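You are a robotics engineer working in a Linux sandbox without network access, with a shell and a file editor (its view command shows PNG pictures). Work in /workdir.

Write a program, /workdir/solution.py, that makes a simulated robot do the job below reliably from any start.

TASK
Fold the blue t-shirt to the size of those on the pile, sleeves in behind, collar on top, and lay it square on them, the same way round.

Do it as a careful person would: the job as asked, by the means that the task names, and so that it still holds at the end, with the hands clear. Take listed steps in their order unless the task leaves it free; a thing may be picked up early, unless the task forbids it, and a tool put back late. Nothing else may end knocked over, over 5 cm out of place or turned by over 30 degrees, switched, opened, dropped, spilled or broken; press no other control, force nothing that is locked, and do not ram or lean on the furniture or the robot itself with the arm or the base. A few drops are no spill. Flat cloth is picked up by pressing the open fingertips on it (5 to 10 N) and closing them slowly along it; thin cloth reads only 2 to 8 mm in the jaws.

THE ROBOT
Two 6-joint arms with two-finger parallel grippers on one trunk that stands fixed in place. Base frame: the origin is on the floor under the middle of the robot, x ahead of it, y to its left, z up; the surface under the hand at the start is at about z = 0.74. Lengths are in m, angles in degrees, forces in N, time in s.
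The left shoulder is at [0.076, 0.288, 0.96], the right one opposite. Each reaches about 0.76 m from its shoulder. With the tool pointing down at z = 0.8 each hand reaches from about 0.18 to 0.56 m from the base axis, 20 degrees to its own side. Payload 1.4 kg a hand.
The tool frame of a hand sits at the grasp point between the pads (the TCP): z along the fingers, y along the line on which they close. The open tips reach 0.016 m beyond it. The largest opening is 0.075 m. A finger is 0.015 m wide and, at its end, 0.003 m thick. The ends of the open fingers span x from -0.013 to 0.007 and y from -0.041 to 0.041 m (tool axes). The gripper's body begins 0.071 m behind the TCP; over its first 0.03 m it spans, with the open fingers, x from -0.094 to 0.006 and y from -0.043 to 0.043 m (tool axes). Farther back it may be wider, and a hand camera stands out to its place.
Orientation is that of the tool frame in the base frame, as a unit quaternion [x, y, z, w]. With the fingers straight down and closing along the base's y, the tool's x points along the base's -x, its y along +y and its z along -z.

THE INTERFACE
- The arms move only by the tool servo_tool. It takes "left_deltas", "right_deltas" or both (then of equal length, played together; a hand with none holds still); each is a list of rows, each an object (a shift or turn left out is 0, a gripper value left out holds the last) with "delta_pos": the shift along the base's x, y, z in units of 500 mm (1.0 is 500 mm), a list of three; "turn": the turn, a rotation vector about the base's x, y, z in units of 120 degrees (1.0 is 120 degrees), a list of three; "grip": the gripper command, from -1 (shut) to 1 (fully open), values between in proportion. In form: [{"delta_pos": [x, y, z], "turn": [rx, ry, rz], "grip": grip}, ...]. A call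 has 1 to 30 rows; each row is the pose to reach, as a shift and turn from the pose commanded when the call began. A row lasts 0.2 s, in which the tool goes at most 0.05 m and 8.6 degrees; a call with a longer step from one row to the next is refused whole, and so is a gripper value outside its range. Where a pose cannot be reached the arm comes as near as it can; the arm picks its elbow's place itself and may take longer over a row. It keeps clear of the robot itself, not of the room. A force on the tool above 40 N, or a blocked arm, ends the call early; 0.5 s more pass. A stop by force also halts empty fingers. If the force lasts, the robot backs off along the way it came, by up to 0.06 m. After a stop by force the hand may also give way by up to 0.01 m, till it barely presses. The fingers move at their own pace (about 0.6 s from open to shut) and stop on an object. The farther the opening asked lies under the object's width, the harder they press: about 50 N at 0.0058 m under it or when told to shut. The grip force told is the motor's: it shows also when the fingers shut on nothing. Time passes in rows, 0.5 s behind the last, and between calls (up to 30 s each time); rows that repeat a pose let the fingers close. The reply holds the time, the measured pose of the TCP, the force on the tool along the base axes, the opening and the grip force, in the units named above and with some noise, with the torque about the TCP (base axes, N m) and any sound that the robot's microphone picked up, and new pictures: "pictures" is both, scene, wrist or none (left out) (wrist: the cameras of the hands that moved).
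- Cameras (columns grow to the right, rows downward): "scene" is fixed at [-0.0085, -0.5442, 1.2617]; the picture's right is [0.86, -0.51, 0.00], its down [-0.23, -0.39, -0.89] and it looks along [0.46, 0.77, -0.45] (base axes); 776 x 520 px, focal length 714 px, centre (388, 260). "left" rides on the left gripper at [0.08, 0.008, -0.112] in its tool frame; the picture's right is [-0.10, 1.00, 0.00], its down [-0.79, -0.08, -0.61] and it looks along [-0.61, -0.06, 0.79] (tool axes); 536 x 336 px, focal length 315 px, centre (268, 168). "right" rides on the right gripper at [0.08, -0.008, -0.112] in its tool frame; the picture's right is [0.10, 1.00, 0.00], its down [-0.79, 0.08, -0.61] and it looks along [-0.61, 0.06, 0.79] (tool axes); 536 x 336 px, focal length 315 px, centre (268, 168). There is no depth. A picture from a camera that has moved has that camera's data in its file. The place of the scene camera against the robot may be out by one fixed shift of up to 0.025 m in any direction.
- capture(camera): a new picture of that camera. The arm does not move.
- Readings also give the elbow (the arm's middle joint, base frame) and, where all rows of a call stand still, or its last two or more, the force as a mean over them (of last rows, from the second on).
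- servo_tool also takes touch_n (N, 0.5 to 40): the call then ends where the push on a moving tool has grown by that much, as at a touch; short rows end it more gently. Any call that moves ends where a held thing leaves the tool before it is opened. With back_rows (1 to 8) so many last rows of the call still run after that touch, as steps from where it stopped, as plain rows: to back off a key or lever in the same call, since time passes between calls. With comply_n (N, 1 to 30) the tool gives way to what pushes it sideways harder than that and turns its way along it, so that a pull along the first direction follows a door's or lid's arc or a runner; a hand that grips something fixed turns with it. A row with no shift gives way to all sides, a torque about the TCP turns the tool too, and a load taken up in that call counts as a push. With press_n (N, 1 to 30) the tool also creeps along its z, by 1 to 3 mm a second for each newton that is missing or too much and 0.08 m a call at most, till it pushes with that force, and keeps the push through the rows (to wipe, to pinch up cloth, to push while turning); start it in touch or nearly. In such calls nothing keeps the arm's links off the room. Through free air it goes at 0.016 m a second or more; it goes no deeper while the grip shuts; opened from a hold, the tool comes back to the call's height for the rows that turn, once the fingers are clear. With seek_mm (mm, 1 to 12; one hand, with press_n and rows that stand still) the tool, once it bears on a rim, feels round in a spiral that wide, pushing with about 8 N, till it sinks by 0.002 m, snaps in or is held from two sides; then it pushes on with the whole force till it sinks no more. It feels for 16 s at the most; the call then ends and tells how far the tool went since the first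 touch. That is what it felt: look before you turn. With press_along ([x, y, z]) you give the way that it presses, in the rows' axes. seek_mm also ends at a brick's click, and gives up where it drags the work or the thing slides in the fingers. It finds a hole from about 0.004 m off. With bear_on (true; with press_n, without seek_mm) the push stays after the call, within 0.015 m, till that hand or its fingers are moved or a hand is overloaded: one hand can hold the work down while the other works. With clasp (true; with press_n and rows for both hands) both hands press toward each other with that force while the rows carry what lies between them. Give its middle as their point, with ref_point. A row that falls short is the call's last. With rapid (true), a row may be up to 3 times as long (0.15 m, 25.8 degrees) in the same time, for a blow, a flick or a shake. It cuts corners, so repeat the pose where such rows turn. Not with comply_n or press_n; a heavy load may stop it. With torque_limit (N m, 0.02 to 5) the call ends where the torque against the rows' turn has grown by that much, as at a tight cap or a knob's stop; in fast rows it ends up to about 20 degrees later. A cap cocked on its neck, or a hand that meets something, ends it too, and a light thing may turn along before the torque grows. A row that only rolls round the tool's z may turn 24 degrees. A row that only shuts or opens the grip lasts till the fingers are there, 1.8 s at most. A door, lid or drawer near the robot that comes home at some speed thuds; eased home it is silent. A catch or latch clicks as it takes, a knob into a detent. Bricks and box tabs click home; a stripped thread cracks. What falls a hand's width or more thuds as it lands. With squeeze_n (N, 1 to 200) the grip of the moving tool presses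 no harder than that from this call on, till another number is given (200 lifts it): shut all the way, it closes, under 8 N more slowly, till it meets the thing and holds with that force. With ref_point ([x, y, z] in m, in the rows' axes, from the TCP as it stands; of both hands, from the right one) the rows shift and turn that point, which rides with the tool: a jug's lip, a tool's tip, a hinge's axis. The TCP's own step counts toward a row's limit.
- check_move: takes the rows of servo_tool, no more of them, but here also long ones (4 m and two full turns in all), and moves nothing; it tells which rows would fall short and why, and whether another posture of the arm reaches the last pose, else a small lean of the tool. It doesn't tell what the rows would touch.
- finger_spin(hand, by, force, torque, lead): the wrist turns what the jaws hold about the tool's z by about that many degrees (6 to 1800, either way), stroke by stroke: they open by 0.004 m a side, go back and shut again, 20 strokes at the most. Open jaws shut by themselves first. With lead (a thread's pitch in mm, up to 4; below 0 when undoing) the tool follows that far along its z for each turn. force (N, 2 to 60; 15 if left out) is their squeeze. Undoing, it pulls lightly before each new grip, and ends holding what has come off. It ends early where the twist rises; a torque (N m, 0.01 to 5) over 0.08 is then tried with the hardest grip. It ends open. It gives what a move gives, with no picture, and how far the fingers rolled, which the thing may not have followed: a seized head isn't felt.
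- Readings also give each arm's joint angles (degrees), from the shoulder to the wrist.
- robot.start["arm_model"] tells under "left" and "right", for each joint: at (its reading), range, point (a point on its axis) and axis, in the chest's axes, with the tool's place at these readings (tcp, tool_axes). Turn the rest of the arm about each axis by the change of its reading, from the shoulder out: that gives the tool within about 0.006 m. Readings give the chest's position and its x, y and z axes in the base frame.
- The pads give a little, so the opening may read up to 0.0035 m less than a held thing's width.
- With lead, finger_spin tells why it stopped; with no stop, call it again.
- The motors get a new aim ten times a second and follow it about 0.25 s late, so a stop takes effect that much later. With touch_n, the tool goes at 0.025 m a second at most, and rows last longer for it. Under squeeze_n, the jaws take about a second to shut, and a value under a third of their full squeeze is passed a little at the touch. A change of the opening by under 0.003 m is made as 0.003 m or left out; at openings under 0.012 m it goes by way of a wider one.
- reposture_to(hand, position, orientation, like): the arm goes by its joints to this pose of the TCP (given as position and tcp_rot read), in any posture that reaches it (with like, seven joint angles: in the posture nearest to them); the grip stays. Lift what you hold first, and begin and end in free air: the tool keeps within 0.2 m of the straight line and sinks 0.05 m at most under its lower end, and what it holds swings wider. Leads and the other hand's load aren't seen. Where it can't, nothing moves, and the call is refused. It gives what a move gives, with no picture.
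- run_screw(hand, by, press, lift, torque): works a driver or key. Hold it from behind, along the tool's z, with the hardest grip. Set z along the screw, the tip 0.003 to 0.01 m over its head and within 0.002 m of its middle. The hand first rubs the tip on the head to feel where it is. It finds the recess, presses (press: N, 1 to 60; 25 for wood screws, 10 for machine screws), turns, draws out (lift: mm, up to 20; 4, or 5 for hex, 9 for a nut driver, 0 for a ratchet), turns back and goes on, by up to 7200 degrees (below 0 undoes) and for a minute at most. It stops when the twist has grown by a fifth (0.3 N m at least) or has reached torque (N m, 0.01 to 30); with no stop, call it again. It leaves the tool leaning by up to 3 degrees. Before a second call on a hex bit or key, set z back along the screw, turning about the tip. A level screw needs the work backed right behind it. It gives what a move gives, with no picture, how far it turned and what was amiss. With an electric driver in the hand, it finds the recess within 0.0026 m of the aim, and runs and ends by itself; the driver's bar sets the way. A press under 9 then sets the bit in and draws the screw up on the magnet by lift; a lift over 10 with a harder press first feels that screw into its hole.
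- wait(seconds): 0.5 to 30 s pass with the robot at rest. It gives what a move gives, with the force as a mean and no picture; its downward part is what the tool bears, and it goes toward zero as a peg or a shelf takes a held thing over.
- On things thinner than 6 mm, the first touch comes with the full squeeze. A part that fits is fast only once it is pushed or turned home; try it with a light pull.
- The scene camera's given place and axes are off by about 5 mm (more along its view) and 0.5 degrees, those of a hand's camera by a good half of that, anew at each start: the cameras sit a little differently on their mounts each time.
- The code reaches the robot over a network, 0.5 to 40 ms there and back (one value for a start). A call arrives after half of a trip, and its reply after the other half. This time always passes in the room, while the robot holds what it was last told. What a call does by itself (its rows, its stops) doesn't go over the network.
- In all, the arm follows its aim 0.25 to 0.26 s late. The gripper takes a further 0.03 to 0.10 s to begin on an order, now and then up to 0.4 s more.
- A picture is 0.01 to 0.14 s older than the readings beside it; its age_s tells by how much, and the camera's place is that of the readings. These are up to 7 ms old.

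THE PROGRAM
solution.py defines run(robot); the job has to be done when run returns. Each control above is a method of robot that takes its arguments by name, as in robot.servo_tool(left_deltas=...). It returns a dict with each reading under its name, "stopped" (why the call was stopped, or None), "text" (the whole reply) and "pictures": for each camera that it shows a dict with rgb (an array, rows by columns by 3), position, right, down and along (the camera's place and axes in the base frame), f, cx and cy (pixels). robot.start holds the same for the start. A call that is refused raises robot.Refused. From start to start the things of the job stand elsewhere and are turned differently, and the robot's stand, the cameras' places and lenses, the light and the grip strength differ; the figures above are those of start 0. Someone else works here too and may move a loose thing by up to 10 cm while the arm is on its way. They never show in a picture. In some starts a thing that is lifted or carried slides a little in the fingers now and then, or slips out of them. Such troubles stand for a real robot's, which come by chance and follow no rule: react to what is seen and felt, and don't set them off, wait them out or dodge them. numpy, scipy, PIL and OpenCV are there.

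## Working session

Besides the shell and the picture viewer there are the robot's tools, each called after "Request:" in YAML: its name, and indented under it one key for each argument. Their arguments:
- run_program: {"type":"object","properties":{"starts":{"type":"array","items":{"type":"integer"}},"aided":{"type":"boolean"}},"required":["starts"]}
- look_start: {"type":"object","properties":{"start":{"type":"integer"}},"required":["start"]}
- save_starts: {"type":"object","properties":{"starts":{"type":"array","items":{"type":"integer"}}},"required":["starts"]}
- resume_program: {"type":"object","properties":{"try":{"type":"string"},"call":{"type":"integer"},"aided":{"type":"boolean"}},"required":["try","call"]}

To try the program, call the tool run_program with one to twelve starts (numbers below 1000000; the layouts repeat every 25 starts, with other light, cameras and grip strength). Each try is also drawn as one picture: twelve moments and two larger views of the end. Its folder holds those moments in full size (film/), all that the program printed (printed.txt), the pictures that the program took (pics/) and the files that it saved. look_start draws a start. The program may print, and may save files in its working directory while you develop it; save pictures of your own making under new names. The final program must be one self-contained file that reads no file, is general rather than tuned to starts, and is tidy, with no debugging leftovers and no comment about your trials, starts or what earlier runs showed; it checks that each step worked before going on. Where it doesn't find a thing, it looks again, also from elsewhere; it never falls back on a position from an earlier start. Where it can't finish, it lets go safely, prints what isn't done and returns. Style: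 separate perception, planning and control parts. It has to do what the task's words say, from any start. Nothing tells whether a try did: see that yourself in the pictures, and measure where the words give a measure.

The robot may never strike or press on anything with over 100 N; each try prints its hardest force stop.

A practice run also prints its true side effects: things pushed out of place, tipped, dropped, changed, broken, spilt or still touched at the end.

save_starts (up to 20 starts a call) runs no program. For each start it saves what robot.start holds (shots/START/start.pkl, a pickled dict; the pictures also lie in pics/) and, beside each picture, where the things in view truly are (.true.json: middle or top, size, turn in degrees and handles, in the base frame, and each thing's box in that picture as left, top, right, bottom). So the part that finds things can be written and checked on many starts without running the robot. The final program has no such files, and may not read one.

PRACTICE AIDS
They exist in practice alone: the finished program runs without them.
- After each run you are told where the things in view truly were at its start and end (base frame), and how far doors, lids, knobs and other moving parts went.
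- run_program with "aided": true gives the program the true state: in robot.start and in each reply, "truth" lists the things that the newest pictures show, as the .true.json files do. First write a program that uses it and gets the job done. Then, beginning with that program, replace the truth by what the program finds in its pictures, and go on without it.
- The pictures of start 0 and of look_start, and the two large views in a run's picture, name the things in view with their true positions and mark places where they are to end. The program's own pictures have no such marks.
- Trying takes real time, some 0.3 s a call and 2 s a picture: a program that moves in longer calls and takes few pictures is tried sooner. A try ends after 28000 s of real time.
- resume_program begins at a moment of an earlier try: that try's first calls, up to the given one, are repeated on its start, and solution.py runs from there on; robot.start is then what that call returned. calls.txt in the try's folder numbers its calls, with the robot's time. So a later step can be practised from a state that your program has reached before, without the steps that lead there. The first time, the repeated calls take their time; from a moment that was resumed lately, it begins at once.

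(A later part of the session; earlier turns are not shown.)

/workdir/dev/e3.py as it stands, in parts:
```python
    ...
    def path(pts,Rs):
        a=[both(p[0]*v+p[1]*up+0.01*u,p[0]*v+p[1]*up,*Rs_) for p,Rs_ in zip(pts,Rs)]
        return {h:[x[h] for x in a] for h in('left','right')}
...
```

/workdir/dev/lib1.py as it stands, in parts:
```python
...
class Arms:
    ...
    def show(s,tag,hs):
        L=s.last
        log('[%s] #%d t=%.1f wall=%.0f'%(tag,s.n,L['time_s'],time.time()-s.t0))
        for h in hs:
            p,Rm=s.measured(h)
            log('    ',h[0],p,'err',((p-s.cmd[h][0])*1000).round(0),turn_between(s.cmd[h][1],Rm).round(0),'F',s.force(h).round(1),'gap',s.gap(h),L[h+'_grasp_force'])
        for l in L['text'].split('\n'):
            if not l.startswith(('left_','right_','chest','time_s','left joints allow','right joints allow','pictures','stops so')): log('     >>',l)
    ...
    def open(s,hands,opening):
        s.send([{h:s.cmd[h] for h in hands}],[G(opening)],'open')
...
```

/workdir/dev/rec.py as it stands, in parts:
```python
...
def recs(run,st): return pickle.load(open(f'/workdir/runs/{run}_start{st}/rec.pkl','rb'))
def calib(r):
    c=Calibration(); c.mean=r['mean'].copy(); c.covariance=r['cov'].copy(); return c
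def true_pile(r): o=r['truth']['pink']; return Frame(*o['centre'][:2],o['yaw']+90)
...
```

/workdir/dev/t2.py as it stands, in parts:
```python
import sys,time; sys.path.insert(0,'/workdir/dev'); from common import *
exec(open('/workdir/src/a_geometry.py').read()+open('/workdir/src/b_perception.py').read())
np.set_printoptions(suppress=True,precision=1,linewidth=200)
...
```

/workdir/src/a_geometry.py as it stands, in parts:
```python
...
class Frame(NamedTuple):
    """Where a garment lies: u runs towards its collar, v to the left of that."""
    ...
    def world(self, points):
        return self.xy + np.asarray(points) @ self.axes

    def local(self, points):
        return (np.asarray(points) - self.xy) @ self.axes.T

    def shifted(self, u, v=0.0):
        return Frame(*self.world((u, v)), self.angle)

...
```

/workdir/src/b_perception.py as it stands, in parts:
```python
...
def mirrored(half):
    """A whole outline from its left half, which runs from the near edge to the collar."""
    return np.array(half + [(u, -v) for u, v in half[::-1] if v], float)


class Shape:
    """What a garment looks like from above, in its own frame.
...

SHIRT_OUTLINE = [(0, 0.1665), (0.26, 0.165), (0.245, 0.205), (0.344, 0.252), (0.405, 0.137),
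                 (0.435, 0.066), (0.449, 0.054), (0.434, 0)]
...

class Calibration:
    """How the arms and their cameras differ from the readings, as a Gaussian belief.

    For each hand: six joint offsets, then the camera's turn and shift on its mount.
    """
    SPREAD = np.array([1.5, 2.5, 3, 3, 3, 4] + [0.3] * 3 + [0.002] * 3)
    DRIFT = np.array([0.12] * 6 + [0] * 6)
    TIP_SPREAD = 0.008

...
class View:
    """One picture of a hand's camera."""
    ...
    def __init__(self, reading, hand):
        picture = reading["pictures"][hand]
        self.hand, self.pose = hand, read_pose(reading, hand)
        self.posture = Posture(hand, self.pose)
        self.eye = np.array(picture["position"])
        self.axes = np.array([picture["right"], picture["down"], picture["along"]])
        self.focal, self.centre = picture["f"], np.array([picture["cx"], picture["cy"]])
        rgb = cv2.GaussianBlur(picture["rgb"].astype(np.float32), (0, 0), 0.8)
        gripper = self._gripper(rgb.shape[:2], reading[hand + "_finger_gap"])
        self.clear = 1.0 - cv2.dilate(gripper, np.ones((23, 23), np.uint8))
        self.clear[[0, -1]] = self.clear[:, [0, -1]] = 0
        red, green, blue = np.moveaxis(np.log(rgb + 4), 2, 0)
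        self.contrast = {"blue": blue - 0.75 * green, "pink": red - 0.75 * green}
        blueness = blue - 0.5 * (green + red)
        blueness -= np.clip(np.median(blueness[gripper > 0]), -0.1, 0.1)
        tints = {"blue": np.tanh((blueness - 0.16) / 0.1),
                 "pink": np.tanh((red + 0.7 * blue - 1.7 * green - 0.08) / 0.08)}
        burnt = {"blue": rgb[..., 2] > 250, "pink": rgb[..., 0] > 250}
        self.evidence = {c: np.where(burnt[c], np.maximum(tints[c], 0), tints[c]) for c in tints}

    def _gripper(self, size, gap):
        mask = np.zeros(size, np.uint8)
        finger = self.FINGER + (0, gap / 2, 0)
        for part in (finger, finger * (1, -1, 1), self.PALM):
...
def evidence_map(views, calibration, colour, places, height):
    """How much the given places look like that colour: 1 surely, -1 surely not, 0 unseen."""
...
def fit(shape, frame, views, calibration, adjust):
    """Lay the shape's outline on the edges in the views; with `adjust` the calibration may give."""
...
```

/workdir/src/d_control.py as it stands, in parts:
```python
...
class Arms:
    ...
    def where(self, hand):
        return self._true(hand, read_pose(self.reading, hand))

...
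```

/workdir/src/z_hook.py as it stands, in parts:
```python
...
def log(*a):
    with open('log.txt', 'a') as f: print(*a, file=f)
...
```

```bash
cd /workdir && python - <<'EOF'
import re
p='src/b_perception.py'; s=open(p).read()
a=s.index('SHIRT_OUTLINE = '); b=s.index('class Calibration')
s=s[:a]+'''SHIRT_OUTLINE = [(0, 0.1675), (0.263, 0.168), (0.246, 0.211), (0.345, 0.266), (0.405, 0.15),
                 (0.4375, 0.069), (0.4465, 0.059), (0.433, 0)]
HALVED_OUTLINE = [(0, 0.165), (0.03, 0.195), (0.125, 0.22), (0.2, 0.16), (0.215, 0.069),
                  (0.225, 0.059), (0.211, 0)]
PILE_OUTLINE = [(-0.11, 0.082), (-0.1, 0.09), (0.085, 0.092), (0.097, 0.062), (0.106, 0.052), (0.094, 0)]
PILE_HEIGHT, PILE_WIDTH, PILE_LENGTH = 0.042, 0.189, 0.229
# The seams round the collar, from its middle: two in front and two at the back of the neck.
COLLAR_SEAMS = [[(0.033, 0.063), (0.013, 0.057), (-0.007, 0.047), (-0.025, 0.028), (-0.031, 0.014), (-0.033, 0)],
                [(-0.004, 0.044), (-0.019, 0.028), (-0.0255, 0.014), (-0.0275, 0)],
                [(0.023, 0.04), (0.02, 0.02), (0.019, 0)], [(0.017, 0.036), (0.014, 0.02), (0.013, 0)]]

FLAT_SHIRT = Shape("the blue t-shirt", "blue", mirrored(SHIRT_OUTLINE), (0.004, 0.005), 0.002, badge=0.291)
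HALVED_SHIRT = Shape("the half-folded t-shirt", "blue", mirrored(HALVED_OUTLINE), (0.007, 0.013), 0.004,
                     badge=0.069, firm=lambda u, v: u < 0.01 and abs(v) < 0.13)
PILE = Shape("the pile", "pink", mirrored(PILE_OUTLINE), (0.03, 0.032), 0.002)


'''+s[b:]
s=s.replace('''        self.evidence = {c: np.where(burnt[c], np.maximum(tints[c], 0), tints[c]) for c in tints}
''','''        self.evidence = {c: np.where(burnt[c], np.maximum(tints[c], 0), tints[c]) for c in tints}
        lines = cv2.morphologyEx(red, cv2.MORPH_BLACKHAT, np.ones((9, 9), np.uint8))
        cloth = cv2.erode((self.evidence["blue"] >= 0).astype(np.uint8), np.ones((5, 5), np.uint8))
        self.evidence["seam"] = np.tanh(lines / 0.15) * cloth
''')
s+='''

def find_collar(views, calibration, near, height, reach=0.05, cell=0.001):
    """The frame of the collar's middle within `reach` of a guess, or None where its seams don't show."""
    def fine_lines(image):
        return cv2.GaussianBlur(image, (0, 0), 0.0016 / cell) - cv2.GaussianBlur(image, (0, 0), 0.006 / cell)

    half = np.round(np.array([0.05, 0.075]) / cell).astype(int)
    u, v = (cell * np.arange(-size, size + 1) for size in half + round(reach / cell))
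    places = near.world(np.dstack(np.meshgrid(u, v)))
    evidence = fine_lines(evidence_map(views, calibration, "seam", places, height))
    best = (0.0, None)
    for angle in range(-18, 19, 3):
        template = np.zeros(2 * half[::-1] + 1, np.float32)
        for seam in COLLAR_SEAMS:
            points = Frame(0, 0, angle).world(mirrored(seam)) / cell + half
            cv2.polylines(template, [np.round(points).astype(np.int32)], False, 1.0, 2)
        score = cv2.matchTemplate(evidence + 1e-4, fine_lines(template), cv2.TM_CCORR_NORMED)
        row, column = np.unravel_index(score.argmax(), score.shape)
        if score[row, column] > best[0]:
            best = (score[row, column], Frame(*places[row + half[1], column + half[0]], near.angle + angle))
    find_collar.score = best[0]
    return best[1] if best[0] > 0.0 else None
'''
open(p,'w').write(s)
EOF
cat > dev/q3.py <<'EOF'
import sys,re,time; sys.path.insert(0,'/workdir/dev'); from rec import *
for st in ('4','13','53','15','1012','1034'):
    R=recs('027',st); L=open(f'/workdir/runs/027_start{st}/log.txt').read()
    M=re.findall(r'LOC the half-folded t-shirt \[(\d+), (\d+)\] \S+ \((\S+) (\S+) (\S+)\)',L); E=Frame(*map(float,M[0][2:]))
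    for m in M:
        for i in map(int,m[:2]):
            r=R[i]; v=View(r['reading'],r['hand']); t=time.time(); c=find_collar([v],calib(r),E.shifted(.178),.013); sc=find_collar.score
            g=fit(HALVED_SHIRT,E,[v],calib(r),False)
            find_collar([v],calib(r),E.shifted(.03,.05),.013); bad=find_collar.score
            print(st,i,r['hand'][0],'collar %.2f (bad %.2f)'%(sc,bad),E.local(c.xy)*1000,'%.0f'%(c.angle-E.angle),'neck',c.local(r['truth']['blue']['neck'][:2])*1000,'| spine',E.local(g.frame.xy)*1000,'%.1f sup %.2f spread %.1f'%(g.frame.angle-E.angle,g.support,g.spread*1000))
    if st!='4':
      for i in (-4,-3,-1):
        r=R[i]; v=View(r['reading'],r['hand']); P=true_pile(r); c=find_collar([v],calib(r),P.shifted(.065),.058)
        print('   packet',i,'%.2f'%find_collar.score,P.local(c.xy)*1000,'%.0f'%(c.angle-P.angle),'neck',c.local(r['truth']['blue']['neck'][:2])*1000)
EOF
python dev/q3.py
```

```text
4 13 l collar 0.57 (bad 0.23) [173. -12.] -6 neck [33.1  3.4] | spine [-8.2 -2.4] -0.2 sup 0.57 spread 29.3
4 14 r collar 0.61 (bad 0.14) [182.  -8.] -6 neck [24.5 -1.5] | spine [-1.   1.9] 0.8 sup 0.78 spread 6.4
4 15 l collar 0.54 (bad 0.07) [166. -10.] -6 neck [40.2  2.2] | spine [0. 0.] 0.0 sup 0.00 spread 63.4
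4 16 r collar 0.49 (bad 0.28) [181.  -7.] -6 neck [25.6 -2.4] | spine [2.6 5.9] -1.4 sup 0.92 spread 5.3
13 19 l collar 0.62 (bad 0.35) [173.  -0.] 0 neck [38.1  2.8] | spine [-6.  -0.3] -0.0 sup 0.80 spread 29.3
13 20 r collar 0.61 (bad 0.16) [182.  -1.] 6 neck [29.3  0.8] | spine [-0.7  0.7] 0.6 sup 0.78 spread 5.7
13 21 l collar 0.50 (bad 0.05) [177.  13.] -6 neck [35.  -6.5] | spine [0. 0.] 0.0 sup 0.00 spread 63.4
13 22 r collar 0.31 (bad 0.29) [182.   6.] -15 neck [28.9  4.5] | spine [-1.2  3.9] -1.9 sup 0.88 spread 5.7
   packet -4 0.39 [ 60. -22.] 12 neck [33.9 15.1]
   packet -3 0.47 [61. -5.] 6 neck [29.4  1.8]
   packet -1 0.47 [62. -6.] 6 neck [27.4  1.7]
53 13 l collar 0.56 (bad 0.34) [174.  15.] 6 neck [20.9  8.8] | spine [-4.3  2.5] -4.6 sup 0.84 spread 12.5
53 14 r collar 0.56 (bad 0.36) [180.  19.] 6 neck [14.5  5.4] | spine [-2.7 -0.2] 2.0 sup 0.95 spread 5.2
53 15 l collar 0.50 (bad 0.07) [167.  16.] 6 neck [27.7  7.1] | spine [0. 0.] 0.0 sup 0.00 spread 63.4
53 16 r collar 0.36 (bad 0.24) [167.  20.] -6 neck [26.1  8.7] | spine [-17.3   3.3] 0.3 sup 0.62 spread 29.3
   packet -4 0.28 [76. 38.] 12 neck [7.6 3.1]
   packet -3 0.50 [63. 41.] 6 neck [19.8 -0.5]
   packet -1 0.47 [61. 30.] 6 neck [22.6  8.6]
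15 13 l collar 0.49 (bad 0.23) [177.  -8.] 0 neck [34.2 -1.7] | spine [-4.  -2.2] -0.2 sup 0.60 spread 29.3
15 14 r collar 0.49 (bad 0.16) [181.  -4.] 6 neck [29.5 -8.9] | spine [-4.2  4. ] 1.6 sup 0.50 spread 6.0
15 15 l collar 0.52 (bad 0.13) [177.  -4.] 0 neck [34.2 -5.7] | spine [-3.4  4.2] 0.4 sup 0.33 spread 29.3
15 16 r collar 0.54 (bad 0.17) [181.  -4.] 6 neck [29.5 -8.9] | spine [-3.9  4.2] 1.6 sup 0.53 spread 6.0
   packet -4 0.53 [47. 11.] -12 neck [34.8  9.4]
   packet -3 0.41 [42. 23.] -9 neck [42.1 -3.5]
   packet -1 0.42 [49. 11.] -6 neck [34.6  4.1]
1012 13 l collar 0.42 (bad 0.19) [179.  -3.] -3 neck [42.4 -3.3] | spine [-7.  -1.7] -0.2 sup 0.62 spread 29.3
1012 14 r collar 0.48 (bad 0.21) [187.  -1.] -3 neck [34.5 -5.8] | spine [0.2 2. ] 0.6 sup 0.88 spread 5.2
1012 15 l collar 0.43 (bad 0.28) [183.  -1.] -6 neck [38.8 -3.5] | spine [ 1.5 -1.1] -0.1 sup 0.75 spread 29.3
1012 16 r collar 0.45 (bad 0.18) [187.  -1.] -3 neck [34.5 -5.8] | spine [2.  3.1] -0.2 sup 1.00 spread 4.6
   packet -4 0.38 [38.  9.] -9 neck [44.3  9.6]
   packet -3 0.40 [37. 18.] -6 neck [46.6 -1.6]
   packet -1 0.42 [43. 17.] -18 neck [39.9  6.1]
1034 19 l collar 0.53 (bad 0.25) [175.  -9.] -6 neck [42.7 -0.8] | spine [-24.4  -3.5] -0.3 sup 0.25 spread 29.6
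1034 20 r collar 0.57 (bad 0.12) [186. -17.] -6 neck [30.9  6. ] | spine [ 3.6 -5.1] -1.7 sup 1.00 spread 5.2
1034 21 l collar 0.40 (bad 0.06) [173.  -2.] -6 neck [45.4 -7.6] | spine [0. 0.] 0.0 sup 0.00 spread 63.4
1034 22 r collar 0.29 (bad 0.25) [197. -18.] -18 neck [18.2  9.8] | spine [11.3  8.4] -5.8 sup 0.81 spread 5.5
   packet -4 0.46 [ 48. -27.] -12 neck [43.  17.7]
   packet -3 0.37 [ 58. -19.] -6 neck [35.5  4.1]
   packet -1 0.43 [ 56. -28.] 6 neck [38.8  3.9]
```

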